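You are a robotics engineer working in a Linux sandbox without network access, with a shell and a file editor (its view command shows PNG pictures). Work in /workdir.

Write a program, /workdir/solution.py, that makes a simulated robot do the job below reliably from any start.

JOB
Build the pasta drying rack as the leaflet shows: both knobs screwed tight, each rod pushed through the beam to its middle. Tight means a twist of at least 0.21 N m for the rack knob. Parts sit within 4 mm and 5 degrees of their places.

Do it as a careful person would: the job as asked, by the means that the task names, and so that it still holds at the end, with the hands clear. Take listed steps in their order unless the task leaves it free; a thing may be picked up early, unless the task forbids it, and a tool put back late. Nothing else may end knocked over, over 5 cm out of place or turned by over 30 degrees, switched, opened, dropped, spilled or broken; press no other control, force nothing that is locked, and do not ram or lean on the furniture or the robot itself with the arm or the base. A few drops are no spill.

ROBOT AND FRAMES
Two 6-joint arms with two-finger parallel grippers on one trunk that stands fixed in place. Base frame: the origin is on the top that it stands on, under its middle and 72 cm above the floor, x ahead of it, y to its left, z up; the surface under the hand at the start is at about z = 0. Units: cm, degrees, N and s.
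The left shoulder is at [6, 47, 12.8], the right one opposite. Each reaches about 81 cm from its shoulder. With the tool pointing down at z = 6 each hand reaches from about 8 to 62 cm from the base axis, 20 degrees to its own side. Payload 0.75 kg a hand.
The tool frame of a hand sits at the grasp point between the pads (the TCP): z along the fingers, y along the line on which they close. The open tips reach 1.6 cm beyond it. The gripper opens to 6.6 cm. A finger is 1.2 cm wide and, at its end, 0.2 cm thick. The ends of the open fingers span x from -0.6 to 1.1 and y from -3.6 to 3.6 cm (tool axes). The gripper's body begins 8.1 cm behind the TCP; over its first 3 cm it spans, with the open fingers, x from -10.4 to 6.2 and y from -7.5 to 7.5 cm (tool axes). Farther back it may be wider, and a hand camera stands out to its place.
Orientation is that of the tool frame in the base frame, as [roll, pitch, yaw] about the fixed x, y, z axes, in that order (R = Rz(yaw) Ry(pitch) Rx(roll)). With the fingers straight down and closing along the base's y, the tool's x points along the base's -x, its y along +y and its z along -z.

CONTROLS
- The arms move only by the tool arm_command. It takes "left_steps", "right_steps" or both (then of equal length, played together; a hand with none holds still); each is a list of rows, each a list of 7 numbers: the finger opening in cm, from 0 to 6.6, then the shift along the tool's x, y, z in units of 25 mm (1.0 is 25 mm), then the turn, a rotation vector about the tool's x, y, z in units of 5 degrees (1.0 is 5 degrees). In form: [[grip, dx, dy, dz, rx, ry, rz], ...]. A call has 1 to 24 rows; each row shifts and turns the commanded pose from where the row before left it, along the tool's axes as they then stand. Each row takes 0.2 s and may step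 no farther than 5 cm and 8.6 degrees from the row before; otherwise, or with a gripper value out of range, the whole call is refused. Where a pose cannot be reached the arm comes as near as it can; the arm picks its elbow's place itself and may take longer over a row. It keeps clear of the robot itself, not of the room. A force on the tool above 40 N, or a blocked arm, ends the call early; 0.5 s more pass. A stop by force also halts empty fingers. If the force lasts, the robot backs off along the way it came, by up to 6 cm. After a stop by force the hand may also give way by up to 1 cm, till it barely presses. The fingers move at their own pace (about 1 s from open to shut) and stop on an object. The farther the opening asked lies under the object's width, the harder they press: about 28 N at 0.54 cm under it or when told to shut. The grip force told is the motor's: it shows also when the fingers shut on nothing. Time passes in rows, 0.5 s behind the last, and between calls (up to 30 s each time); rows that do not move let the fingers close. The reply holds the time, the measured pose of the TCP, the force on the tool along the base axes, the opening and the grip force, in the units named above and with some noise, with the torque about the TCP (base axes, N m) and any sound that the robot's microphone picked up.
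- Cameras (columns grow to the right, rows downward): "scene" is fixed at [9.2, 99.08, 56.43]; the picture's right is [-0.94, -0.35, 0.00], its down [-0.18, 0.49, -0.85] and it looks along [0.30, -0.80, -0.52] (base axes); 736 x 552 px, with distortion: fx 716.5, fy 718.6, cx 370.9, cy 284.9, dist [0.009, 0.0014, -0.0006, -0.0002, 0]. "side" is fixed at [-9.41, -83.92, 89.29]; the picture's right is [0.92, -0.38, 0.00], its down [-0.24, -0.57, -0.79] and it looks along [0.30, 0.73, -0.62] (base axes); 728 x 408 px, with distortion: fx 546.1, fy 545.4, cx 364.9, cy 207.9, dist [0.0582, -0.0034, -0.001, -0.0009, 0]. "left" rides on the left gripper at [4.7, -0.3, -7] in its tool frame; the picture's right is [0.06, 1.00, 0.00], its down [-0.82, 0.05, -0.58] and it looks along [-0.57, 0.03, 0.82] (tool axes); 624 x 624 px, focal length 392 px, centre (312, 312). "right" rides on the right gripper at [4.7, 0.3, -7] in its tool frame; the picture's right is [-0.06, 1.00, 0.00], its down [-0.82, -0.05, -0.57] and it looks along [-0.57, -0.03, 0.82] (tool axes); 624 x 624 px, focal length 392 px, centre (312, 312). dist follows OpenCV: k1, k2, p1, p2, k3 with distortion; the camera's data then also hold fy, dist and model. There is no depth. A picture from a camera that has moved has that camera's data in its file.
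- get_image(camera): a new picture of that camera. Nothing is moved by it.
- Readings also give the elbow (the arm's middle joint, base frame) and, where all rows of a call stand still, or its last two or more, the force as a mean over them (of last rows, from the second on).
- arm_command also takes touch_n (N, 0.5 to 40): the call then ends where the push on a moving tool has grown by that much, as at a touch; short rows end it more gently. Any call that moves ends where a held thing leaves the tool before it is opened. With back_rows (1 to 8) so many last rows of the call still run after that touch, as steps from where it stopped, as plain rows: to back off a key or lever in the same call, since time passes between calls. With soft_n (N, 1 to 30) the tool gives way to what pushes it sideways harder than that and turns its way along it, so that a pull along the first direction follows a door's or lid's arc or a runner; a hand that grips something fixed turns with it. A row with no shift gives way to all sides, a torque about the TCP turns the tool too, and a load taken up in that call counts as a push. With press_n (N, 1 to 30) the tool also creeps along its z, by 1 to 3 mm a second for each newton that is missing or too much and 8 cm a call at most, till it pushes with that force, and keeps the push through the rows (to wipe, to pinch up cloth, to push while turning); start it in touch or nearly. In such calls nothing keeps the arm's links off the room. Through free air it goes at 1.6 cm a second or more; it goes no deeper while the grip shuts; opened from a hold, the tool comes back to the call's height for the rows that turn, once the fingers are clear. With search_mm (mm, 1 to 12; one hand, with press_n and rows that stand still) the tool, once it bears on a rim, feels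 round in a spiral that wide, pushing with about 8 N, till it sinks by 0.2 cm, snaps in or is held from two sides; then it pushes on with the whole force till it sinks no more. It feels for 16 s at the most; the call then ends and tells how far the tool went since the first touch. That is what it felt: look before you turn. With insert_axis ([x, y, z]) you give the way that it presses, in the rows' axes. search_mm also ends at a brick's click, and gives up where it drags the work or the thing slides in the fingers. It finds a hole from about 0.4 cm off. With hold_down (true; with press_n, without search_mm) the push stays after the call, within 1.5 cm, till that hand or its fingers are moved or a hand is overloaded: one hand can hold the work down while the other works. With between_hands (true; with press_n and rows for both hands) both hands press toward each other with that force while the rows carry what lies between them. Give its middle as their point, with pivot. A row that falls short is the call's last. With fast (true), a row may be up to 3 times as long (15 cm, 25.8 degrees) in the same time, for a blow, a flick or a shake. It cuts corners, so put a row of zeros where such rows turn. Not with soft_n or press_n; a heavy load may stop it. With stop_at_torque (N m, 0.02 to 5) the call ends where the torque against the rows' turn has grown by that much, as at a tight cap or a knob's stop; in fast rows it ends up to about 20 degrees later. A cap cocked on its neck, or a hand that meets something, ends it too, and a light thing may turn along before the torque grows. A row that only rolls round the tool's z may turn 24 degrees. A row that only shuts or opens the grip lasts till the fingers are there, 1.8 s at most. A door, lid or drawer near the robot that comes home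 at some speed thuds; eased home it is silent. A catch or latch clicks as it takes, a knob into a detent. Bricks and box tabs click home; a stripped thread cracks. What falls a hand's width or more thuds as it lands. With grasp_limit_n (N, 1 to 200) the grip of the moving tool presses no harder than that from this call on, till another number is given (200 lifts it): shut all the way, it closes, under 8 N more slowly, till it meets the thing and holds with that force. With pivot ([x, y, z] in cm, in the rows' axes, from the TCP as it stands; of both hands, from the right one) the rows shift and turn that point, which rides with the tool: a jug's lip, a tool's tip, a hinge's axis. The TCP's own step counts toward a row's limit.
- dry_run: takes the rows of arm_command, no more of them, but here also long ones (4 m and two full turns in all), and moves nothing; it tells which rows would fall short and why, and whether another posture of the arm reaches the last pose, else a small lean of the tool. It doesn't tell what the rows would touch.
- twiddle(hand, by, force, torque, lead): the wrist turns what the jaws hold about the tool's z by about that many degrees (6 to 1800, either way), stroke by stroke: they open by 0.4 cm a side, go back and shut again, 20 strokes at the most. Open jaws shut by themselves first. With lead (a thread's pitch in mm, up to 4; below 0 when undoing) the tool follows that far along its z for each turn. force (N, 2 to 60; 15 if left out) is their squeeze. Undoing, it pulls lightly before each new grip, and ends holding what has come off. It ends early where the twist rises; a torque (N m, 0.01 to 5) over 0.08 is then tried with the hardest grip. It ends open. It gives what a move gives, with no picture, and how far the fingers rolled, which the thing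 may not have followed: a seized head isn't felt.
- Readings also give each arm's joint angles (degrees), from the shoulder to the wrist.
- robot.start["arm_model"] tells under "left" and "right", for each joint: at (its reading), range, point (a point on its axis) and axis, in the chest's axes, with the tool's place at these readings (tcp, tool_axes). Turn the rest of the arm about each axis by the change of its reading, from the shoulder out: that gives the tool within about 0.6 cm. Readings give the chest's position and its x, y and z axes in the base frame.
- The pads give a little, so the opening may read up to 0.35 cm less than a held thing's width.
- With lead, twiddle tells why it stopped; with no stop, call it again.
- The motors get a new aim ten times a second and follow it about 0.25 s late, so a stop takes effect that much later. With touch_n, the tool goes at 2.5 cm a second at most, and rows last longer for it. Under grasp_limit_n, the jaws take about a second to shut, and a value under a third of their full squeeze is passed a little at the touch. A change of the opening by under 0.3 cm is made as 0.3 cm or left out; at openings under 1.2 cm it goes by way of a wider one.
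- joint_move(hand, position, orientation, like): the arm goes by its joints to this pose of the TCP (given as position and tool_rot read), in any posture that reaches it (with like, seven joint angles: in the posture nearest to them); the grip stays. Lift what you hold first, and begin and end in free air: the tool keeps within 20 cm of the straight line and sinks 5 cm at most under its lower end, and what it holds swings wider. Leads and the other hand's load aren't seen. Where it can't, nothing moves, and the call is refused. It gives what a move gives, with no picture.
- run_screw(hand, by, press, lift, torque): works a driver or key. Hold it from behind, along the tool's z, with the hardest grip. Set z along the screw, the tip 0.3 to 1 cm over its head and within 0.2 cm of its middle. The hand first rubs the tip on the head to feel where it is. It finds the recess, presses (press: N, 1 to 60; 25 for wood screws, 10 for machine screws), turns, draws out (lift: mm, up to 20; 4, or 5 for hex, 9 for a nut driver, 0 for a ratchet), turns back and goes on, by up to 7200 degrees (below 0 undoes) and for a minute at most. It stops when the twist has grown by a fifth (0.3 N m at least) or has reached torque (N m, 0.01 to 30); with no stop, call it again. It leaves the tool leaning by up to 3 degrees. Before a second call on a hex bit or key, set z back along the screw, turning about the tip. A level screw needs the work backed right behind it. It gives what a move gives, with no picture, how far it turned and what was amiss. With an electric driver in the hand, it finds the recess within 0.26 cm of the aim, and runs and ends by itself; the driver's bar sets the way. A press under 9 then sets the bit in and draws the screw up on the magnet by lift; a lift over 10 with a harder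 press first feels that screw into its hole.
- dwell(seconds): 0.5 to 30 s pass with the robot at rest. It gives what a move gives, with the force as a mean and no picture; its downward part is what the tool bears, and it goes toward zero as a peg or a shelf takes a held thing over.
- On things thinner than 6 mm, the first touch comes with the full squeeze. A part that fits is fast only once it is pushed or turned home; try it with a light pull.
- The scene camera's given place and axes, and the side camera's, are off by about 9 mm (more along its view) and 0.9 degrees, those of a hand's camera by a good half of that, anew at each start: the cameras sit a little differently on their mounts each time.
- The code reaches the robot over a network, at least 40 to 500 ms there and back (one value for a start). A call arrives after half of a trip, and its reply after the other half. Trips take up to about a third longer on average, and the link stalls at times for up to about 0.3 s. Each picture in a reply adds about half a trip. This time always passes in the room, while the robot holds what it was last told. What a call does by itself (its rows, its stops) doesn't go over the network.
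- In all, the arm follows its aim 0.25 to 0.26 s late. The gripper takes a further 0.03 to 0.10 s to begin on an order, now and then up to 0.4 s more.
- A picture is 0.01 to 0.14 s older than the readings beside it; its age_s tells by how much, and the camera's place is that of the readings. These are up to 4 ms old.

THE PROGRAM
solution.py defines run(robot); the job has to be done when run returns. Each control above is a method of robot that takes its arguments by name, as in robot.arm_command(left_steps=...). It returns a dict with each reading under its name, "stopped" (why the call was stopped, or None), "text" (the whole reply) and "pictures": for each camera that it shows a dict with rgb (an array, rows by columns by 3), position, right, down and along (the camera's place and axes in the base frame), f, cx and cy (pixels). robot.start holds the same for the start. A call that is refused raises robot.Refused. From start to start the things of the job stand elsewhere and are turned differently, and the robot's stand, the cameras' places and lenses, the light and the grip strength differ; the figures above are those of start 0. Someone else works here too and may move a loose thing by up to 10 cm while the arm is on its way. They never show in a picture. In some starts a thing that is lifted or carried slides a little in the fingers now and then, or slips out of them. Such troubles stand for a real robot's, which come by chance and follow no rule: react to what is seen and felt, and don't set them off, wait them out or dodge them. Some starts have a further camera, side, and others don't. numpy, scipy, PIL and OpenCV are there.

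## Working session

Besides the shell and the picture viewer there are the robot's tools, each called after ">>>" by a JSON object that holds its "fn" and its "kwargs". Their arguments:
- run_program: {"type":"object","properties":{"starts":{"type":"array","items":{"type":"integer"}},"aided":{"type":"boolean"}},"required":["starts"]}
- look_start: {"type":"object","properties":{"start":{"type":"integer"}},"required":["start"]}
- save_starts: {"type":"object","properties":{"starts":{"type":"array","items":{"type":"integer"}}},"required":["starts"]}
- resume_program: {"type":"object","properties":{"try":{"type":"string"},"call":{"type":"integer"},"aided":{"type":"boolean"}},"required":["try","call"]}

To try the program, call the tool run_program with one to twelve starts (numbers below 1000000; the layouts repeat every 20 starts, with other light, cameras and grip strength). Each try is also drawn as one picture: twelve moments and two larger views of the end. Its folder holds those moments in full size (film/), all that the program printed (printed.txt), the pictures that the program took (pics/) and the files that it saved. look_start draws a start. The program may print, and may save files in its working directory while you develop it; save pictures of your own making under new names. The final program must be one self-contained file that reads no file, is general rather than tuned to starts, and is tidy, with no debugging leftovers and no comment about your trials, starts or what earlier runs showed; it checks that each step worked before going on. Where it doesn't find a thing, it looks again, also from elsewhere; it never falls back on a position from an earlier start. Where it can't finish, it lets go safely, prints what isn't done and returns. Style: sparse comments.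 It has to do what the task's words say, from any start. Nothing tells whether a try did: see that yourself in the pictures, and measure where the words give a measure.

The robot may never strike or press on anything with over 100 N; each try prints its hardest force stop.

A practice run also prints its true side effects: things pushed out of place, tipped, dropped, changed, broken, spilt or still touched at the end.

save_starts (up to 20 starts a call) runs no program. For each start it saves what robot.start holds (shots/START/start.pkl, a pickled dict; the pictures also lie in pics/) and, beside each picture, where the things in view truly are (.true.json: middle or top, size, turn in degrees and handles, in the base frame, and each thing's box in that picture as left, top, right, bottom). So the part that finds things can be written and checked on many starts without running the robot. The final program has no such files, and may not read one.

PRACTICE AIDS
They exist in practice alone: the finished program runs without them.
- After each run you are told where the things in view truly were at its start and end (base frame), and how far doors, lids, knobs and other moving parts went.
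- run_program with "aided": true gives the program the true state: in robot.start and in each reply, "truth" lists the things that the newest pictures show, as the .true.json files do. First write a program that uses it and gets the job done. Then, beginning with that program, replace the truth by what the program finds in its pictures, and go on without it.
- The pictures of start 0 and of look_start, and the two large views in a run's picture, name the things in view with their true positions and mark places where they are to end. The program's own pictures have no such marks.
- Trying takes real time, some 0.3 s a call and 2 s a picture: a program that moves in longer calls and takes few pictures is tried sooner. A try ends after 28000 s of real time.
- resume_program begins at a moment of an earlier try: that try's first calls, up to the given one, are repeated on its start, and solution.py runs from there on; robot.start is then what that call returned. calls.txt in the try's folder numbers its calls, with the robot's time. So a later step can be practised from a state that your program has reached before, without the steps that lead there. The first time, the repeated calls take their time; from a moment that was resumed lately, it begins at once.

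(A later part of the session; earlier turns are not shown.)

```bash
cd /workdir; ls; wc -l src/*; cat solution.py; cat dev/build.py
```

```text
dev
old
pics
runs
shots
solution.py
src
start0
   90 src/a_geometry.py
  128 src/b_shapes.py
  190 src/c_vision.py
   70 src/c_zfinding.py
  243 src/d_arm.py
  164 src/d_planning.py
  357 src/e_cell.py
  562 src/f_job.py
 1804 total
import sys,time; sys.path.insert(0,'/workdir/dev')
from lab import *
def run(robot): play(Job(Counted(robot)))
"Concatenates src into one file without the development notes, and lists unused names."
import ast, glob, re, sys
src=''.join(open(f).read() for f in sorted(glob.glob('/workdir/src/[a-y]_*.py')))
lines=[l for l in src.split('\n') if not re.match(r'\s*(if \w+: )?note\(',l) and not l.rstrip().endswith('# dev')]
out='\n'.join(lines); tree=ast.parse(out)
open(sys.argv[1] if sys.argv[1:] else '/workdir/dev/final.py','w').write(out)
for fn in ast.walk(tree):
    if isinstance(fn,ast.FunctionDef):
        names=[n for n in ast.walk(fn) if isinstance(n,ast.Name)]
        loads={n.id for n in names if isinstance(n.ctx,ast.Load)}
        un={n.id for n in names if isinstance(n.ctx,ast.Store)}|{a.arg for a in fn.args.args}
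        un-=loads|{'_','self'}
        if un: print('unused in',fn.name,un)
words=re.findall(r'\w+',out)
for n in ast.walk(tree):
    if isinstance(n,(ast.FunctionDef,ast.ClassDef)) and words.count(n.name)<2: print('unused def',n.name)
    if isinstance(n,ast.Attribute) and isinstance(n.ctx,ast.Store) and words.count(n.attr)<2: print('unused attr',n.attr)
for n in tree.body:
    if isinstance(n,ast.Assign):
        for t in ast.walk(n):
            if isinstance(t,ast.Name) and isinstance(t.ctx,ast.Store) and words.count(t.id)<2: print('unused const',t.id)
print(len(lines),'lines, longest',max(map(len,lines)),'note' in words)
```

```bash
cd /workdir; cat src/f_job.py
```

```text
# The job. Posts and beam are placed in the frame of the base, knobs and rods in that of the beam.

HEIGHTS = {"post": 1.3 - SOCKET_DEPTH + POST_LENGTH / 2, "beam": 1.3 - SOCKET_DEPTH + POST_LENGTH + 1.4, "knob": 2.6, "rod": 0}
ENDS = {"right": -SOCKET_Y, "left": SOCKET_Y}
SCREWING_REACH = 44.5
ROD_END, LIGHT_GRIP = 10.5, 3
# Spreads: how far the base may have been nudged, the beam swayed, the right camera's place mistaken, a rod moved in its hole.
NUDGE, SWAY = (0.5, 0.5, 0.1, 0.1, 0.1, 2), (0.15, 0.1, 0.08, 0.1, 1, 1)
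MISTAKE, PLAY = (0.5, 0.5, 0.5, 1, 1, 1), (1, 0.05, 0.05, 0.1, 1.5, 1.5)
# For each kind: the camera's distance, its lines of sight, the part's spread, and where to search from.
INSPECTIONS = {
    "post": (32, [(0.8, -0.4, -1), (0.8, 0.3, -0.8)], (0.15, 0.15, 0.3, 0.7, 0.7, 2), [pose()]),
    "beam": (28, [(1, -0.4, -0.8), (1, 0.2, -1.2)], (0.3, 0.3, 0.4, 1, 1, 1), [pose(), shift(Z)]),
    "knob": (20, [(0.8, -0.7, -0.9), (1, 0.1, -1)], (0.05, 0.05, 0.5, 1, 1, 0.1), [pose(), shift(0.8 * Z)]),
    "rod": (30, [(0, -0.3, -1)], PLAY,
            [pose(rot(droop * np.sign(x) * Y)) @ shift(x * X) for x in np.arange(-12, 3.1, 1.5) for droop in (0, 2.8)]),
}


class Job(Cell):
    def __init__(self, robot):
        super().__init__(robot)
        self.rack, self.twists = {}, {}
        self.outlook, self.unpushed, self.tip_error = None, None, 0.1

    @property
    def beam(self):
        return self.rack.get(("beam", 0))

    def seat(self, kind, y):
        return self.base if kind in ("post", "beam") else self.beam, shift(0, y, HEIGHTS[kind])

    def install(self, part, y):
        part.holder, part.place = self.seat(part.kind, y)
        self.rack[part.kind, y] = part

    def take_stock(self):
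        self.survey()
        if self.missing():
            raise Trouble("not all parts are to be seen")
        self.spots = {kind: [part.pose for part in self.loose(kind)] for kind in COUNTS}
        rods, beams = self.loose("rod"), self.loose("beam")
        ends = np.vstack([apply(rod.pose, [ROD_LENGTH / 2 * X, -ROD_LENGTH / 2 * X]) for rod in rods])
        back = max(beams[0].pose[0, 3] + 5, 47)
        studs = [apply(post.pose, (POST_LENGTH / 2 + STUD_LENGTH) * Z) for post in self.loose("post")]
        left = min([100] + [stud[1] - 3 for stud in studs if stud[0] > back + 2])
        self.room.set_bounds(back, left, np.mean(sorted(ends[:, 1])[:2]) - 4.5)
        rest = pose(square(sum(rod.pose[:3, :3] for rod in rods)), (*np.mean([rod.pose[:2, 3] for rod in rods], 0), 0))
        for side in (-1, 1):
            self.room.fixtures["rail", side] = (rest @ shift(7.95 * side * X), np.array([1.0, 13.5, 1.9]))
            self.room.fixtures["crossbar", side] = (rest @ shift(10 * side * Y), np.array([7.2, 1.1, 0.65]))

    def fetch(self, kind):
        """The left hand takes a loose part; a rod beyond its reach comes by way of the right hand."""
        arms = self.arms[:1 + (kind == "rod")]
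        self.park(self.right)
        for _ in range(3):
            parts = sorted((part for part in self.loose(kind) if not part.ghost), key=lambda part: (not part.astray, -part.pose[1, 3]))
            options = [(arm, part, grasps) for part in parts for arm in arms]
            options += [(arm, part, makeshift_grasps) for part in parts for arm in arms]
            arm, part, choices = next((option for option in options if self.grasp_for(*option) is not None), [None] * 3)
            if part is None:
                break
            self.pick(arm, part, choices)
            if choices is grasps:
                if arm is self.right:
                    self.offer(part)
                    self.pick(self.left, part)
                return part
            self.in_hand(part, arm.look())
            self.put_down(part)
            self.park(arm)
        raise Trouble(f"there is no {kind} that can be taken")

    def offer(self, rod):
        """The right hand holds a rod where the left can take it."""
        room, right = self.room, self.right
        joints, tool = right.joints, right.tool
        for k in range(400):
            middle = np.array([26, 0, 14]) + room.random.normal(size=3) * [4, 5, 3] * k / 100
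            offered = pose(rot(room.random.normal() * k / 8 * Z) @ rot(room.random.uniform(55, 75) * X), middle) @ inv(rod.place)
            if room.fits(right, [offered, offered @ shift(-5 * Z)], 3):
                right.joints, right.tool = right.posture(offered), offered
                grasp = self.grasp_for(self.left, rod)
                roomy = grasp is not None and room.fits(self.left, [grasp], 2, skip=[rod])
                right.joints, right.tool = joints, tool
                if roomy:
                    return self.in_hand(rod, self.look_from(right, offered))
        raise Trouble("there is no room to hand a rod over")

    def sight_rack(self, views):
        """Measures the base and then the beam, which sways with the posts."""
        base, beam = self.base, self.beam
        base.pose = before = pose(rot(heading(base.pose[:3, 0]) * Z), (*base.pose[:2, 3], 1.3))
        if beam:
            self.install(beam, 0)
        fit = self.fit(views, {base: NUDGE})
        note("  rack", fit.share(base), len(fit.matched[base]), untwist(inv(before) @ base.pose))
        if beam:
            fit = self.sight_beam(views, beam.place)
        if fit.share(beam or base) < 0.55:
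            base.pose = before
            raise Trouble("the rack is not where it was")

    def sight_beam(self, views, place):
        self.beam.place = place
        sway = spread_about(self.base.pose, self.beam, SWAY)
        fit = self.best_fit(views, self.beam, sway, [pose(rot(lean * Y)) @ place for lean in (0, 1.5, -1.5, 3, 4.5)], 0.8)
        note("  beam", fit.share(self.beam), len(fit.matched[self.beam]), untwist(shift(-HEIGHTS["beam"] * Z) @ self.beam.place))
        return fit

    def inspect(self, kind, y):
        """How far the part at a seat of the rack is off its place; None if it is not there."""
        room, (holder, place) = self.room, self.seat(kind, y)
        distance, directions, spread, offsets = INSPECTIONS[kind]
        part = Part(kind, place)
        part.holder = holder
        self.left.jaws(6.6)
        views = [self.look_at(self.left, part.spine, distance, self.base.pose[:3, :3] @ way, 30) for way in directions]
        if kind == "rod":
            self.post_observer(y)
        if (kind, y) in self.rack:
            self.rack.pop((kind, y)).hand_to(None)
        if kind == "rod":
            views = self.both_views(*views)
        else:
            self.sight_rack(views)
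        others = [other for other in room.parts if not other.ghost]
        fit = self.best_fit(views, part, spread, [place @ offset for offset in offsets], others=others)
        note("  inspect", kind, y, len(fit.matched[part]), fit.share(part), fit.doubt(part)[:3].max(), untwist(inv(place) @ part.place))
        if fit.share(part) < {"knob": 0.35, "rod": 0.65}.get(kind, 0.55):
            return None
        room.parts, self.rack[kind, y] = others + [part], part
        if fit.doubt(part)[:3].max() > 0.25:
            raise Trouble(f"cannot make out how the {kind} sits")
        return untwist(inv(place) @ part.place)

    def post_stands(self, y):
        off = self.inspect("post", y)
        return off is not None and off[2] < 0.45 and norm(off[3:5]) < 3

    def beam_sits(self, y):
        off = self.inspect("beam", y)
        return off is not None and off[2] < 0.45 and norm(off[3:]) < 2.5

    def knob_is_tight(self, y):
        off = self.inspect("knob", y)
        return off is not None and off[2] < 0.25 and self.twists.get(y, 0) > 0.23

    def rod_is_centred(self, y):
        believed = self.rack["rod", y].place[0, 3] if ("rod", y) in self.rack else np.inf
        off = self.inspect("rod", y)
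        if off is None:
            return False
        if abs(believed) < 0.15 and abs(off[0]) < 0.5:
            self.tip_error = np.clip(self.tip_error + 0.6 * (off[0] - believed), -0.25, 0.3)
        note("  tip error", self.tip_error)
        return abs(off[0]) < 0.2

    def set_post(self, y):
        arm, room, base = self.left, self.room, self.base
        if ("post", y) in self.rack:
            raise Trouble("the post sticks in its socket")
        post = self.fetch("post")

        def socket(turn):
            return base.pose @ pose(rot(turn * Z), (0, y, 1.3))

        def holding(turn, *foot):
            return socket(turn) @ shift(foot) @ shift(POST_LENGTH / 2 * Z) @ inv(post.place)

        looks = ((-6, -5, 4), (-6, 5, 4), (2.2, 0, 2.5))
        turns = [turn for turn in (-90, 0, 90, 180)
                 if room.fits(arm, [holding(turn, *foot) for foot in looks + ((0, 0, -1.4),)], 0.5, skip=[post])]
        if not turns:
            raise Trouble("there is no way to the socket")
        turn = turns[0]
        room.travel(arm, holding(turn, *looks[0]))
        for _ in range(4):
            views = []
            for foot in looks:
                arm.move(holding(turn, *foot), rest=2)
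                views.append(arm.look())
                self.in_hand(post, views[-1])
            self.sight_rack(views)
            hover = holding(turn, -0.05, 0, 0.5)
            arm.move(hover, 0.5)
            arm.settle(hover, apply(post.place, -POST_LENGTH / 2 * Z), 0.1, 3)
            for z in (0.2, -0.2, -0.5, -0.8, -1.2):
                blocked = arm.move(holding(turn, -0.05, 0, z), 0.1, free=False)
                foot = apply(inv(socket(turn)) @ post.pose, -POST_LENGTH / 2 * Z)
                if blocked or foot[2] > z + 0.8:
                    break
            note("  foot", foot)
            if foot[2] < -0.6 and not blocked:
                break
            arm.move(shift(2.5 * Z) @ arm.tool, 0.3, free=False)
        else:
            raise Trouble("the post does not go in")
        self.install(post, y)
        arm.jaws(3.0)
        arm.jaws(5.0)
        arm.withdraw()

    def stretch(self, base):
        return norm((apply(base, -SOCKET_Y * Y) - self.left.shoulder)[:2])

    def within_reach(self):
        return self.stretch(self.base.pose) < SCREWING_REACH + 1.2

    def draw_near(self):
        """Slides the base till the left hand can reach down on both studs."""
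        arm, room, base, post = self.left, self.room, self.base, self.rack["post", SOCKET_Y]

        def clear(way):
            balls = [moved(part.pose, part_balls(part)) for part in room.parts if part is not base and not part.holder]
            return min(box_distance(base.pose @ shift(s * way), base.half, np.vstack(balls)).min() for s in (0.3, 0.6, 1))

        def grip(turn, M):
            return M @ pose(rot(turn * Z) @ rot(-58 * Y) @ rot(180 * Z) @ DOWN, (0, SOCKET_Y, 6.2))

        if self.within_reach():
            return
        self.survey()
        ways = [next((way for way in np.outer(np.arange(1, 40, 0.5), rot(bend * Z) @ Y)
                      if self.stretch(base.pose @ shift(way)) < SCREWING_REACH), None) for bend in (0, 6, -6, 12, -12, 18, 26)]
        ways = sorted((way for way in ways if way is not None), key=lambda way: -min(clear(way), 1.0))
        for way, turn in itertools.product(ways, (-90, 0, 90)):
            tools = [grip(turn, base.pose @ shift(s * way)) for s in np.linspace(0, 1, 5)]
            if room.fits(arm, [tools[0] @ shift(-5 * Z)] + tools + [tools[-1] @ shift(-5 * Z)], 0.3, 5.0, [post]):
                break
        else:
            raise Trouble("the base cannot be drawn nearer")
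        note("  slide", way, clear(way), turn)
        self.sight_rack([self.look_from(arm, tools[0] @ shift(-5 * Z), 5.0)])
        arm.move(grip(turn, base.pose), 0.8, rest=1)
        arm.jaws(0)
        base.hand_to(arm)
        arm.move(grip(turn, base.pose @ shift(way + 0.7 * unit(way))), 0.4, free=False)
        self.let_go(base, None)
        self.sight_rack([self.look_at(arm, base.pose[:3, 3], 38, -Z)])

    def set_beam(self, y):
        arm, room, base = self.left, self.room, self.base
        if self.beam:
            raise Trouble("the beam sticks on the studs")
        if not all(map(self.post_stands, ENDS.values())):
            raise Trouble("a post does not stand right")
        self.draw_near()
        beam = self.fetch("beam")

        def seat():
            a, b = (apply(self.rack["post", end].pose, (POST_LENGTH / 2 + STUD_LENGTH) * Z) for end in ENDS.values())
            return pose(rot((heading(b - a) - 90) * Z), (*(a + b)[:2] / 2, base.pose[2, 3] + HEIGHTS["beam"]))

        def holding(lift, aside=0):
            return seat() @ shift(aside, 0, lift) @ inv(beam.place)

        def watch():
            views = [self.right.look(), arm.look()]
            self.fit(views, {beam: in_fingers(beam), base: np.minimum(NUDGE, 0.3), views[0]: MISTAKE}, reaches=WIDE)
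            note("  watch", untwist(beam.place), untwist(base.pose))
            return untwist(inv(seat()) @ beam.pose)

        room.travel(arm, holding(STUD_LENGTH + 2))
        self.right.jaws(6.6)
        room.travel(self.right, room.vantage(self.right, apply(seat(), -8 * Y), 26, seat()[:3, :3] @ (1, 0.4, -0.2), 35))
        self.call("dwell", seconds=0.5)
        for aside in (0, 0, 0.2, -0.2):
            watch()
            arm.move(holding(STUD_LENGTH + 0.7), 0.4, rest=2)
            watch()
            arm.settle(holding(STUD_LENGTH + 0.4, aside), within=0.06)
            arm.move(holding(STUD_LENGTH - 1.3, aside), 0.15, free=False)
            off = watch()
            note("  beam off", off)
            if off[2] < STUD_LENGTH - 0.7 and abs(off[3]) < 1.5:
                break
            arm.move(holding(STUD_LENGTH + 1.5), 0.3, free=False)
        else:
            raise Trouble("the beam does not go over the studs")
        arm.move(holding(0.2), 0.15, free=False)
        self.let_go(beam, base)
        self.install(beam, y)
        for end in ENDS.values():
            self.install(self.rack["post", end], end)
        self.park(self.right)

    def over_stud(self, y, height, roll, held=Z):
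        """The tool points down with its last joint at roll; the held point is above the knob's seat."""
        point = apply(self.beam.pose, (0, y, HEIGHTS["knob"] + height))
        q = self.left.posture(pose(DOWN, point + Z), -360)
        if q is None:
            raise Trouble("the stud is out of reach")
        R = self.left.tool_at([*q[:5], roll])[:3, :3]
        return pose(R, point - R @ held)

    def start_knob(self, y):
        arm, knob = self.left, self.fetch("knob")
        views = [self.look_from(arm, self.over_stud(y, 3.5, roll)) for roll in (-50, -140)]
        self.in_hand(knob, views[-1])
        self.sight_rack(views)
        held = knob.place[:3, 3]
        arm.move(self.over_stud(y, 1.6, -140, held), 0.4)
        arm.settle(self.over_stud(y, 1.5, -140, held), held)
        arm.move(self.over_stud(y, 0.4, -140, held), 0.1, free=False)
        note("  knob at", apply(inv(self.beam.pose), knob.pose[:3, 3]))
        arm.trace([self.over_stud(y, 0.45, roll, held) for roll in range(-132, 141, 8)], free=False)
        self.install(knob, y)

    def screw_knob(self, y):
        arm, idle, tests = self.left, [], 0

        def regrip(height, roll):
            arm.jaws(4.0)
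            arm.roll(roll - arm.joints[5], 20)
            arm.move(self.over_stud(y, height, roll), 0.3, rest=1)
            arm.jaws(0)
            if abs(arm.width - WIDTHS["knob"]) > 0.3:
                raise Trouble("the knob is not on its stud")

        self.draw_near()
        if ("knob", y) in self.rack:
            height = self.rack["knob", y].place[2, 3] - HEIGHTS["knob"]
            self.sight_rack([self.look_from(arm, self.over_stud(y, 4.5, -140), 4.0)])
        else:
            height, self.twists[y] = 0.6, 0
            self.start_knob(y)
        for stroke in range(14):
            regrip(max(height - 0.08 * stroke, 0) - 0.1, -140)
            if not arm.roll(280, 12, stop_at_torque=0.08):
                idle.append(arm.torque)
                continue
            regrip(-0.1, -100)
            twists = [0]
            # On in small steps, till the twist is ample or the pads begin to slip.
            while len(twists) < 17 and max(twists) < np.clip(twists[-1] + 0.07, 0.2, 0.32) and not arm.roll(3, 3, rest=2):
                twists.append(abs(arm.torque - np.median(idle or [0])))
            note("  stroke", stroke, np.array(idle), np.array(twists))
            self.twists[y], tests = max(self.twists.get(y, 0), *twists), tests + (max(twists) > 0.2)
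            if max(twists) > 0.29 or tests == 3:
                break
        arm.jaws(4.5)
        arm.withdraw()

    def post_observer(self, y):
        """Puts the right camera beside the rack, where it sees the whole way of that rod."""
        points = apply(self.beam.pose, [(x, y, 0) for x in (-16, -8, 0, 6, 12)] + [(0, y, -22)])
        distance = max(34, norm(points[2] - self.right.shoulder) - 44)
        self.right.jaws(6.6)
        self.room.travel(self.right, self.room.vantage(self.right, points, distance, self.base.pose[:3, :3] @ (0, 1, -0.8), 30))
        self.call("dwell", seconds=0.5)

    def both_views(self, left_view):
        """Measures the rack, and a held rod, with both cameras. This ties the right camera to the left hand."""
        base, beam, views = self.base, self.beam, [self.right.look(), left_view]
        base.pose = pose(rot(heading(base.pose[:3, 0]) * Z), (*base.pose[:2, 3], 1.3))
        self.install(beam, 0)
        spreads = {base: NUDGE, beam: spread_about(base.pose, beam, np.add(SWAY, NUDGE)), views[0]: MISTAKE}
        for rod in self.room.load(self.left):
            self.in_hand(rod, left_view)
            spreads[rod] = in_fingers(rod)
        fit = self.align(views, spreads, reaches=WIDE)
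        note("  both", fit.share(base), fit.share(beam), 0, untwist(shift(-HEIGHTS["beam"] * Z) @ beam.place), untwist(inv(self.right.tool @ self.right.mount) @ views[0].pose))
        if fit.share(beam) < 0.4:
            raise Trouble("the rack is not where it was")
        self.outlook, self.unpushed = views[0].tool, beam.place
        return views

    def side_view(self):
        """A picture from the right camera, with the beam measured in it."""
        view = self.right.look()
        view.tool = self.outlook
        self.sight_beam([view], self.unpushed)
        return view

    def hole(self, y):
        return pose(self.base.pose[:3, :3], apply(self.beam.pose, y * Y))

    def give(self, y):
        """How far the beam has been pushed back at that hole."""
        return apply(self.beam.place - self.unpushed, y * Y)[0]

    def calmest(self, rod, way, leans, opening):
        """The hand's roll about the rod, and its extra lean, with which the arm goes along a way best."""
        arm, costs = self.left, {}
        for tilt in itertools.product(range(-40, 51, 10), leans):
            tools = way(tilt)
            if self.room.fits(arm, [tools[0] @ shift(-4 * Z), *tools, tools[-1] @ shift(-4 * Z)], 0.3, opening, [rod]):
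                costs[tilt] = np.abs(np.diff([arm.posture(tool) for tool in tools], axis=0)).max() + np.abs(tilt) @ (0.1, 0.3)
        note("  rolls", len(costs), costs and min(costs, key=costs.get))
        if not costs:
            raise Trouble("there is no room to work on the rod")
        return min(costs, key=costs.get)

    def start_rod(self, y):
        """Puts a rod into its hole, as far as it goes without pushing the rack back."""
        arm, rod = self.left, self.fetch("rod")

        def holding(tilt, *tip):
            return hole @ pose(rot(tilt[0] * X), -1.4 * X) @ shift(tip) @ shift(-ROD_LENGTH / 2 * X) @ inv(rod.place)

        hole = self.hole(y)
        tilt = self.calmest(rod, lambda tilt: [holding(tilt, x, 0, 0) for x in range(-4, 7)], [0], OPENINGS["rod"])
        self.room.travel(arm, holding(tilt, -4, 0, -1))
        self.post_observer(y)
        for _ in range(4):
            for tip in ((-2.5, 0, -1), (-0.8, 0, -0.6)):
                arm.move(holding(tilt, *tip), 0.5, rest=2)
                self.both_views(arm.look())
                hole = self.hole(y)
            arm.move(holding(tilt, -0.5, 0, 0), 0.3)
            arm.settle(holding(tilt, -0.5, 0, 0), apply(rod.place, ROD_LENGTH / 2 * X), 0.06)
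            for x in (0.9, 1.8, 3.0, 4.2, 5.4):
                arm.move(holding(tilt, x, 0, 0), 0.15, free=False)
                view = self.side_view()
                depth = apply(inv(self.beam.pose) @ rod.pose, ROD_LENGTH / 2 * X)[0] + 1.4
                note("  step", x, depth, self.give(y))
                if self.give(y) > 0.8:
                    break
            self.fit([view], {rod: in_fingers(rod)}, reaches=WIDE)
            off = -apply(inv(rod.pose) @ self.beam.pose, y * Y)
            note("  hole", off)
            if depth > 2.5 and norm(off[1:]) < 0.6:
                self.let_go(rod, self.beam)
                self.install(rod, y)
                rod.place = shift(off[0], y, 0)
                return
            arm.move(holding(tilt, -2.5, 0, 0), 0.15, free=False)
        raise Trouble("the rod does not go into its hole")

    def sight_rod(self, rod, y, views, offsets):
        """Measures a rod in its hole, searching from these offsets; tells whether it was made out."""
        rod.place = shift(offsets[0], y, 0)
        spread = spread_about(self.beam.pose @ shift(y * Y), rod, PLAY)
        for pitches in ((0,), (0, 1.5, -1.5, 3, -3)):
            places = [pose(rot(pitch * Y), y * Y) @ shift(offset * X) for pitch in pitches for offset in offsets]
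            fit = self.best_fit(views, rod, spread, places)
            if fit.share(rod) > 0.75:
                break
        note("  rod", fit.share(rod), len(fit.matched[rod]), fit.doubt(rod)[0], untwist(shift(-y * Y) @ rod.place))
        if fit.share(rod) < 0.6:
            rod.place = shift(offsets[0], y, 0)
        return fit.share(rod) >= 0.6

    def push_rod(self, y):
        """Slides a rod till it is at its middle or binds. It is held lightly by its end, so that it lines up with the hole."""
        if ("rod", y) not in self.rack:
            self.start_rod(y)
        arm, rod = self.left, self.rack["rod", y]
        hole, off = self.hole(y), rod.place[0, 3]

        def holding(tilt, off):
            return hole @ pose(rot(tilt[0] * X) @ rot((tilt[1] - 12) * Y) @ DOWN, (off - ROD_END) * X) @ shift(-0.7 * Z)

        tilt = self.calmest(rod, lambda tilt: [holding(tilt, x) for x in np.linspace(off, 0, 9)], (0, 8, 16, 24), OPENINGS["rod"])
        arm.jaws(OPENINGS["rod"])
        self.room.travel(arm, holding(tilt, off) @ shift(-4 * Z))
        self.post_observer(y)
        if not self.sight_rod(rod, y, self.both_views(arm.look()), off + np.array([0, -0.8, 0.8])):
            raise Trouble("the rod is not in its hole")
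        hole = self.hole(y)
        # Near the middle, the offset is best known from the last look from above.
        aim = off = off if abs(off) < 2 and abs(rod.place[0, 3] - off) < 0.4 else rod.place[0, 3]
        grasp = shift(apply(rod.pose, -ROD_END * X) - apply(hole, (off - ROD_END) * X)) @ holding(tilt, off)
        arm.move(grasp, 0.6)
        arm.settle(grasp, within=0.1, tries=2)
        arm.jaws(0, LIGHT_GRIP)
        arm.move(holding(tilt, aim), 0.2, free=False)
        note("  light", arm.width, self.reading["left_grasp_force"])
        if abs(arm.width - WIDTHS["rod"]) > 0.35:
            raise Trouble("missed the rod")
        for _ in range(int(abs(off)) + 1):
            step, before = np.clip(-off, -1.2, 1.2), off
            if abs(step) < 0.12:
                break
            aim += step
            arm.move(holding(tilt, aim), 0.2, free=False, rest=1)
            if self.sight_rod(rod, y, [self.side_view()], off + step * np.array([1, 0.5, 0])):
                rod.place[0, 3] += self.tip_error
            off = rod.place[0, 3]
            note("  slide", aim, off, untwist(inv(holding(tilt, aim)) @ arm.tool)[:3], self.give(y))
            if self.give(y) * np.sign(step) > 0.45 or abs(before + step - off) > 0.7:
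                note("  BINDS")
                arm.move(holding(tilt, aim - self.give(y)), 0.2, free=False)
                break
        arm.jaws(OPENINGS["rod"])
        arm.withdraw()

    def review_rods(self):
        """Looks over all rods once more, and sets right any that has shifted."""
        self.park(self.right)
        self.left.jaws(6.6)
        views = [self.look_at(self.left, apply(self.beam.pose, [(-12, y, 0), (12, y, 0)]), 30, (0, -0.3, -1), 30) for y in (6, -6)]
        self.sight_rack(views)
        self.align(views, {self.beam: FIXED, **dict.fromkeys(views, np.multiply(MISTAKE, 0.3))})
        doubtful = []
        for y in HOLE_YS:
            rod = self.rack.get(("rod", y))
            seen = rod and self.fit(views, {rod: PLAY}).share(rod) > 0.6
            note("  review", y, seen, rod and untwist(rod.place))
            if not (seen and abs(rod.place[0, 3]) < 0.25):
                doubtful.append(y)
        for y in doubtful:
            if not (self.rod_is_centred(y) or self.attempt("a shifted rod", self.push_rod, self.rod_is_centred, y)):
                raise Trouble("a rod is off its middle")

    def steps(self):
        """Each step's name, what does it, what checks it, and where on the rack."""
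        yield "calibration", self.calibrate, None
        yield "finding the parts", self.take_stock, None
        for side, y in ENDS.items():
            yield f"the {side} post", self.set_post, self.post_stands, y
        yield "bringing the base within reach", self.draw_near, self.within_reach
        yield "the beam", self.set_beam, self.beam_sits, 0
        for side, y in ENDS.items():
            yield f"the {side} knob", self.screw_knob, self.knob_is_tight, y
        for number, y in enumerate(HOLE_YS[::-1], 1):
            yield f"rod {number}", self.push_rod, self.rod_is_centred, y
        yield "the last look at the rods", self.review_rods, None

    def attempt(self, name, action, check, *where):
        """Does a step till its check passes. After a mishap, all loose parts are looked for anew."""
        mishap = False
        for _ in range(10):
            try:
                if mishap and check:
                    self.back_off()
                    self.survey()
                    if check(*where):
                        return True
                    if self.missing():
                        self.survey()
                action(*where)
                if not check or check(*where):
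                    return True
                print(f"{name}: not right yet")
                mishap = self.missing() > 0
            except (Trouble, self.robot.Refused) as trouble:
                print(f"{name}: {trouble}")
                mishap = True
        return False

    def stand_down(self):
        """Leaves both hands empty and clear of the work."""
        for _ in range(3):
            with contextlib.suppress(Trouble, self.robot.Refused):
                self.back_off()
                for arm in self.arms:
                    self.park(arm)
                return


def run(robot):
    job = Job(robot)
    steps = list(job.steps())
    while steps and job.attempt(*steps[0]):
        steps.pop(0)
    job.stand_down()
    print("Not done: " + ", ".join(step[0] for step in steps) if steps else "The rack is built.")
```

```bash
cd /workdir; cat src/e_cell.py
```

```text
# The cell: both arms, the room, and what every step needs

NEAR, WIDE = (8, 5, 3, 3), (20, 12, 8, 5, 3, 3)
HOMES = {"left": pose(DOWN, (24, 56, 30)), "right": pose(DOWN, (26, -26, 24))}
COUNTS = {"knob": 2, "beam": 1, "post": 2, "rod": 7}
OPENINGS = {"post": 4.2, "beam": 5.0, "knob": 5.0, "rod": 2.8}
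WIDTHS = {"post": 2.13, "beam": 2.75, "knob": 2.87, "rod": 0.9}
SURVEY = [[(40, 50), (20, 50), (20, 22), (42, 20)], [(36, -4), (28, -22)]]
LYING, FALLEN = (1, 1, 0.05, 0.1, 0.1, 5), (1, 1, 1, 5, 5, 5)


def on_table(part, spread=LYING):
    if spread is FALLEN and part.kind != "knob":
        return spread_about(lengthwise(part.spine[-1] - part.spine[0], part.pose[:3, 3]), part, (1, 1, 1, 2, 5, 5))
    return spread_about(shift(part.pose[:3, 3]), part, spread)


def in_fingers(part):
    return spread_about(part.holder.tool @ shift(Z), part, (0.4, 0.15, 0.4, 0.3, 4, 0.6))


def squared(part):
    """A held part's place once the pads have centred it and lie flat on it."""
    M = part.place
    if part.kind in ("rod", "knob"):
        k = 0 if part.kind == "rod" else 2
        M = pose(swing(DOWN[:, k], M[:3, k] * -np.sign(M[k, k])) @ DOWN, M[:3, 3])
    across = M[:3, np.argmax(np.abs(M[1, :3]))]
    M = about(Z, swing(across, Y * np.sign(across[1]))) @ M
    return shift(-M[1, 3] * Y) @ M


def lengthwise(axis, origin):
    """A frame with its x along the axis and its y level."""
    level = rot(heading(axis) * Z)
    return pose(swing(level[:, 0], axis) @ level, origin)


def grasps(arm, part):
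    """Tool poses for taking a part, the best first."""
    M = part.pose
    if part.kind == "post":
        for lean, skew in itertools.product((36, 28, 18), (0, 4, -4, 7, -7, 10, -10)):
            frame = lengthwise(M[:3, 2], apply(M, -4 * Z) + Z * (1 + abs(skew) / 50))
            yield frame @ pose(rot(skew / 2 * Z) @ rot(skew * X) @ rot(lean * Y) @ rot(180 * Z) @ DOWN)
    elif part.kind == "beam":
        for lean in (20, 12, 4):
            yield lengthwise(-M[:3, 1], M[:3, 3] + 0.7 * Z) @ pose(rot(-lean * Y) @ DOWN)
    elif part.kind == "knob":
        outward = heading(M[:3, 3] - arm.shoulder)
        for yaw in sorted(range(-180, 180, 20), key=abs):
            yield pose(rot((outward + yaw) * Z) @ DOWN, M[:3, 3] + 1.1 * Z)
    else:
        spots, lean, side = ((-3.5,), 12, -1) if arm.name == "left" else ((5.7, 5.0), 0, 1)
        away = M[:3, 0] * np.sign(M[0, 0])
        rolls, depths = (0, 10, -10, 15, -15, 20, -20, 30, -30, -40), (0.6, 0.9, 1.15, 1.35)[:3 + part.astray * (not part.holder)]
        for axis, roll, along, depth in itertools.product((away, -away), rolls, spots, depths):
            R = rot(side * roll * X) @ rot(-lean * Y) @ DOWN
            yield lengthwise(axis, M[:3, 3]) @ pose(R, along * X) @ shift(-depth * Z)


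def makeshift_grasps(arm, part):
    """Tool poses that serve only for moving a part to a better place."""
    if part.kind == "knob":
        for lean, yaw in itertools.product((15, -15, 30, -30), range(0, 360, 20)):
            yield pose(rot(yaw * Z) @ rot(lean * Y) @ DOWN, part.pose[:3, 3] + 0.4 * Z) @ shift(-0.8 * Z)
        return
    axis, depths = unit(part.spine[-1] - part.spine[0]), (0.7, 1.1, 1.35) if part.kind == "rod" else (0.8, 1.4)
    rolls = (0, 20, -20, 35, -35) if part.kind == "rod" else (0,)
    for along, side, lean, roll, depth in itertools.product((0, 3, -3, 6, -6, 9, -9), (1, -1), (0, 20, -20), rolls, depths):
        yield lengthwise(side * axis, part.pose[:3, 3]) @ pose(rot(roll * X) @ rot(lean * Y) @ DOWN, along * X) @ shift(-depth * Z)


class Cell:
    def __init__(self, robot):
        self.robot, self.reading = robot, robot.start
        self.arms = self.left, self.right = Arm(self, "left"), Arm(self, "right")
        self.room, self.base, self.spots = Room(self.arms), None, {}

    def call(self, name, **arguments):
        self.reading = getattr(self.robot, name)(**arguments)
        for arm in self.arms:
            arm.refresh()
        return self.reading

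    def picture(self, camera):
        return self.robot.get_image(camera=camera)["pictures"][camera]

    def check_hold(self, arm):
        for part in self.room.load(arm):
            if arm.width < WIDTHS.get(part.kind, 2) - 0.5:
                part.hand_to(None)
                note("  SLIP", part.kind, "t", self.reading["t"], part.pose[:3, 3])
                raise Trouble(f"the {part.kind} slipped out of the {arm.name} hand")

    def loose(self, kind):
        return [part for part in self.room.parts if part.kind == kind and not part.holder]

    def missing(self):
        return sum(COUNTS.values()) - sum(part is not self.base and not part.ghost for part in self.room.parts)

    def parked(self, arm):
        return norm((arm.tool - HOMES[arm.name])[:3, 3]) < 3

    def park(self, arm):
        if not self.parked(arm):
            self.room.travel(arm, HOMES[arm.name])

    def look_from(self, arm, tool, opening=None):
        arm.jaws(arm.grip if opening is None else opening)
        self.room.travel(arm, tool)
        self.call("dwell", seconds=0.5)
        return arm.look()

    def look_at(self, arm, target, distance, direction, stray=50):
        return self.look_from(arm, self.room.vantage(arm, target, distance, direction, stray))

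    def fit(self, views, spreads, others=None, **options):
        for view in views:
            view.pose = view.tool @ view.arm.mount
        return Fit(views, spreads, others or self.room.parts, **options)

    def align(self, views, spreads, **options):
        """A fit after which the pictures keep the camera places that it found."""
        fit = self.fit(views, spreads, **options)
        for view in views:
            view.tool = view.pose @ inv(view.arm.mount)
        return fit

    def best_fit(self, views, part, spread, places, enough=1.0, searches=(NEAR,), others=None):
        """Fits a part from each of several starting places, till one is good enough; keeps the best."""
        results = []
        for part.place, reaches in itertools.product(places, searches):
            fit = self.fit(views, {part: spread}, others, reaches=reaches)
            if fit.share(part) > enough:
                return fit
            results.append((fit, part.place))
        fit, part.place = max(results, key=lambda result: result[0].tally[part][0] * result[0].share(part))
        return fit

    def sight_base(self, view):
        """Where the camera stood relative to the base, with the weights of that measurement."""
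        start = view.pose
        bases = [self.base] * bool(self.base) + list(candidates([view], "base", [], 1.3, most=1))
        for k, base in itertools.product(range(10), bases):
            view.pose = start @ twist(self.room.random.normal(size=6) * [0.3, 0.3, 1.5, 0.5, 0.5, 0.5] * (k > 1))
            fit = Fit([view], {base: FIXED, view: (2, 2, 1.5, 4, 4, 4)}, reaches=((10, 6, 3, 3), WIDE)[k % 2])
            if fit.share(base) > 0.87 and fit.doubt(view)[3:].max() < 1.6 and np.sum(fit.matched[base][:, 13] == SOCKET) > 8:
                self.base = self.base or base
                covariance = 2 * fit.covariance[view] + np.diag(np.square([0.01] * 3 + [0.02] * 3))
                return view, inv(base.pose) @ view.pose, np.linalg.cholesky(inv(covariance)).T
        note("  no sight", view.arm.name)
        return None

    def calibrate(self):
        """Both arms look at the base from postures far apart."""
        room, sightings, self.base = self.room, [], None
        room.fixtures["clutter"] = (shift(30, 0, 0), np.array([40, 90, 7]))
        self.park(self.right)
        for arm in self.arms:
            seen, direction = [], -Z + 0.5 * Y * (arm is self.right)
            for k in range(20):
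                if not seen:
                    target = self.base.pose[:3, 3] if self.base else np.array([33, (22, 8, 36)[k % 3], 0])
                    tool = room.vantage(arm, target, 40 - k % 8, rot(8 * (k % 4) * (-1) ** k * Y) @ direction)
                else:
                    target = apply(self.base.pose, (-4 if arm is self.right else (-4, 4)[k % 2]) * Y)
                    postures = np.array([q for q, along in room.viewpoints(arm, target, (33, 26, 29)[k % 3], direction, 55)
                                         if angle(along, -Z) < 52 and room.clearance(arm, q) > 4]).reshape(-1, 6)
                    if not len(postures):
                        continue
                    novelty = norm((postures[:, None] - seen) * [1.5, 1.5, 1.5, 1, 1, 0.4], axis=-1).min(1)
                    tool = arm.tool_at(postures[np.argsort(novelty)[len(novelty) * 9 // 10]])
                sighting = self.sight_base(self.look_from(arm, tool))
                if sighting:
                    sightings.append(sighting)
                    seen.append(arm.joints)
                    misses = calibrate(self.arms, sightings, self.base)
                    arm.calibrated = len(seen) > 2
                if len(seen) == (8 if arm is self.left else 6):
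                    break
            else:
                raise Trouble(f"the {arm.name} camera does not make out the base")
            note(arm.name, misses.round(1), arm.bias, np.median(arm.casts, 0))
            self.park(arm)
            if np.sum(misses > 8) > 1:
                raise Trouble("the pictures of the base do not agree")
        room.parts = [self.base]

    def find(self, views, kind, fallen):
        """Adds the missing parts of a kind that the pictures show best."""
        missing, found = COUNTS[kind] - sum(part.kind == kind for part in self.room.parts), []
        levels = LEVELS[kind][:bool(missing) * (3 if fallen else 1)]
        for part in (part for level in levels for part in candidates(views, kind, self.room.parts, level, *(0.25, 5) * fallen)):
            fit = self.best_fit(views, part, on_table(part, FALLEN if fallen else LYING), [part.place], 0.85, (NEAR, WIDE)[:1 + fallen])
            if fallen: note("  try", kind, fit.share(part), fit.doubt(part)[:3], part.spine[[0, -1]].ravel())
            if fit.share(part) > 0.68 - 0.08 * fallen and part.spine[:, 2].min() > part.half.min() - 0.4 and not part.ghost:
                found.append((fit.share(part) * min(fit.tally[part][0] / 100, 1), part))
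            if not fallen and sum(share > 0.85 for share, _ in found) > missing:
                break
        for share, part in sorted(found, key=lambda entry: -entry[0]):
            if missing and not any(box_distance(*other.box, np.c_[part.spine, [0.2] * 5])[1:-1].max() < 0 for other in self.room.parts):
                if kind == "post" and stud_evidence(views, part, self.room.parts) < 0:
                    part.pose = part.pose @ pose(rot(180 * X))
                self.room.parts.append(part)
                missing -= 1
                note("  found", kind, share, part.pose[:3, 3])

    def survey(self):
        """Finds all loose parts anew. While one is missing, the places where it may be stuck are kept clear of."""
        room, views = self.room, []
        room.fixtures["clutter"] = (shift(30, 0, 0), np.array([40, 90, 7]))
        for stray in (0, 6, 10):
            for arm, targets in zip(self.arms, SURVEY):
                arm.jaws(6.6)
                for target in targets + stray * room.random.uniform(-1, 1, (len(targets), 2)):
                    views.append(self.look_at(arm, np.r_[target, 0], 42 - stray, -Z, 25 + 3 * stray))
                self.park(arm)
            ghosts = [part for part in room.parts if part.ghost]
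            self.find_base(views)
            room.parts = [part for part in room.parts if part is self.base or part.holder]
            for fallen, kind in itertools.product((False, True)[:1 + bool(self.spots)], COUNTS):
                self.find(views, kind, fallen)
            if not self.missing():
                break
            room.parts += ghosts
        del room.fixtures["clutter"]

    def find_base(self, views):
        base, before = self.base, self.base.pose
        guesses = [guess.pose for guess in candidates(views, "base", [], 1.3, most=3)]
        nearby = [before @ twist(x) for x in self.room.random.normal(size=(30, 6)) * [1.5, 1.5, 0, 0, 0, 7]]
        others = [part for part in self.room.parts if part.holder]
        fit = self.best_fit(views, base, on_table(base), [before] + guesses + nearby, 0.75, (WIDE,), others)
        note("  base", fit.share(base), untwist(inv(before) @ base.pose))
        if fit.share(base) < 0.55:
            base.pose = before
            raise Trouble("the base is not to be seen")

    def locate(self, views, part, spread, least=0.55):
        before = part.place
        fit = self.best_fit(views, part, on_table(part, spread), [before], 0.75, (NEAR, WIDE))
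        note("  locate", part.kind, fit.share(part), len(fit.matched[part]), untwist(inv(before) @ part.place), fit.doubt(part)[:3].max())
        if fit.share(part) < least:
            part.place = before
        return bool(fit.share(part) >= least)

    def find_stud(self, arm, post, views):
        for end in (1, -1, 0):
            evidence = stud_evidence(views, post, self.room.parts)
            note("  stud", evidence)
            if abs(evidence) > 0.2:
                post.pose = post.pose @ pose(rot(180 * X * (evidence < 0)))
                return
            views.append(self.look_at(arm, apply(post.pose, 12 * end * Z), 24, -Z))
        raise Trouble("cannot tell the post's ends apart")

    def grasp_for(self, arm, part, choices=grasps, gaps=(0.05,)):
        for gap, grasp in itertools.product(gaps, choices(arm, part)):
            way = [grasp @ shift(-back * Z) for back in (5, 3, 1.5, 0)]
            if self.room.fits(arm, way + [shift(6 * Z) @ grasp], gap, OPENINGS[part.kind], [part]):
                return grasp
        return None

    def approach(self, arm, part, choices):
        """Brings the open hand near a part, measuring it on the way; gives the grasp."""
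        spread = (0.6, 0.6, 0.6, 2, 2, 2) if part.holder else LYING
        arm.jaws(6.6)
        views = [self.look_at(arm, part.spine, 28, -Z)]
        seen = self.locate(views, part, spread)
        if seen and part.kind == "post":
            self.find_stud(arm, part, views)
        for least in (0.75, 0.5) * seen:
            grasp, before = self.grasp_for(arm, part, choices, (0.05, -0.15)), part.pose
            if grasp is None:
                raise Trouble(f"there is no room to take the {part.kind}")
            views.append(self.look_from(arm, grasp @ shift(-5 * Z), OPENINGS[part.kind]))
            if self.locate(views[-1:], part, np.minimum(spread, (0.2, 0.2, 0.2, 0.5, 0.5, 0.5)), least):
                return part.pose @ inv(before) @ grasp
            self.locate(views, part, FALLEN, 0.7)
        raise Trouble(f"the {part.kind} is not where it was")

    def pick(self, arm, part, choices=grasps):
        """Takes a part from where it lies, or from the other hand."""
        giver, grasp = part.holder, self.approach(arm, part, choices)
        arm.move(grasp @ shift(-0.6 * Z), 0.8)
        arm.move(grasp, 0.3, rest=1)
        arm.settle(grasp, within=0.2, tries=2)
        note("  grasp off", untwist(inv(grasp) @ arm.tool), "t", self.reading["t"])
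        if norm((arm.tool - grasp)[:3, 3]) < 0.45:
            arm.jaws(0)
        if abs(arm.width - WIDTHS[part.kind]) > 0.3:
            raise Trouble(f"missed the {part.kind}")
        if giver:
            self.let_go(part, arm)
        part.hand_to(arm)
        part.place = squared(part)
        if giver:
            self.park(giver)
            return
        if min(box_distance(*box, moved(part.pose, part_balls(part))).min() for box in self.room.pedestals) < 1:
            arm.move(shift(1.2 * X + 0.8 * Z) @ arm.tool, 0.4)
        arm.move(shift(6 * Z) @ arm.tool)

    def in_hand(self, part, view):
        """Measures how a held part sits between the pads."""
        M = part.place = squared(part)
        places = [about(Z, rot(pitch * Y)) @ M for pitch in (0, 5, -5, 10, -10, 16, -16, 23, -23)]
        fit = self.best_fit([view], part, in_fingers(part), places, 0.8, (NEAR, WIDE))
        note("  in hand", part.kind, fit.share(part), len(fit.matched[part]), untwist(inv(M) @ part.place))
        if fit.share(part) < 0.55:
            part.place = M
            raise Trouble(f"cannot see how the {part.kind} sits in the hand")

    def let_go(self, part, holder):
        arm = part.holder
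        part.hand_to(holder)
        arm.jaws(OPENINGS.get(part.kind, OPENINGS["post"]))
        arm.withdraw()

    def put_down(self, part):
        """Lays a held part on one of the spots where the parts were first found."""
        arm, room, spots = part.holder, self.room, self.spots[part.kind]
        if part.kind == "rod":
            spots = spots + [lengthwise(spot[:3, 2], (*spot[:2, 3], 0.5)) for spot in self.spots["post"]]
        yaws = {"post": [0], "knob": range(0, 360, 30)}.get(part.kind, (0, 180))
        rolls = (0, 20, -20, 40, -40) if part.kind == "rod" else [0]
        spots = [spot @ pose(rot(yaw * Z) @ rot(roll * X)) for roll in rolls for spot in spots for yaw in yaws]
        boxes = room.pedestals + [other.box for other in room.parts if other is not part]
        for gap, lift, stray in ((0.6, 0.1, 0), (0.6, 0.5, 0), (0.3, 0.5, 1.5), (0.3, 1.2, 3), (-9, 2.5, 3)):
            for spot in spots * (1 + 20 * bool(stray) // len(spots)):
                spot = shift(*room.random.normal(size=2) * stray, lift) @ spot
                tool, balls = spot @ inv(part.place), moved(spot, part_balls(part))
                if (min(box_distance(*box, balls).min() for box in boxes) > gap and
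                        room.fits(arm, [shift(5 * Z) @ tool, tool, tool @ shift(-3 * Z)], 0.05, OPENINGS[part.kind], [part])):
                    room.travel(arm, shift(5 * Z) @ tool)
                    arm.move(tool, 0.5, free=False)
                    self.let_go(part, None)
                    part.pose = shift(-lift * Z) @ spot
                    return
        raise Trouble(f"there is no room to lay the {part.kind} down")

    def back_off(self):
        """Empties the hands and takes them off the work."""
        if self.base:
            self.base.hand_to(None)
        for arm in self.arms:
            if not self.room.load(arm):
                arm.jaws(max(arm.grip, min(arm.width + 1.8, 6.6)))
                if self.room.clearance(arm, arm.joints) < 1:
                    arm.withdraw()
        for arm in self.arms[::-1]:
            for part in self.room.load(arm):
                self.put_down(part)
            self.park(arm)
```

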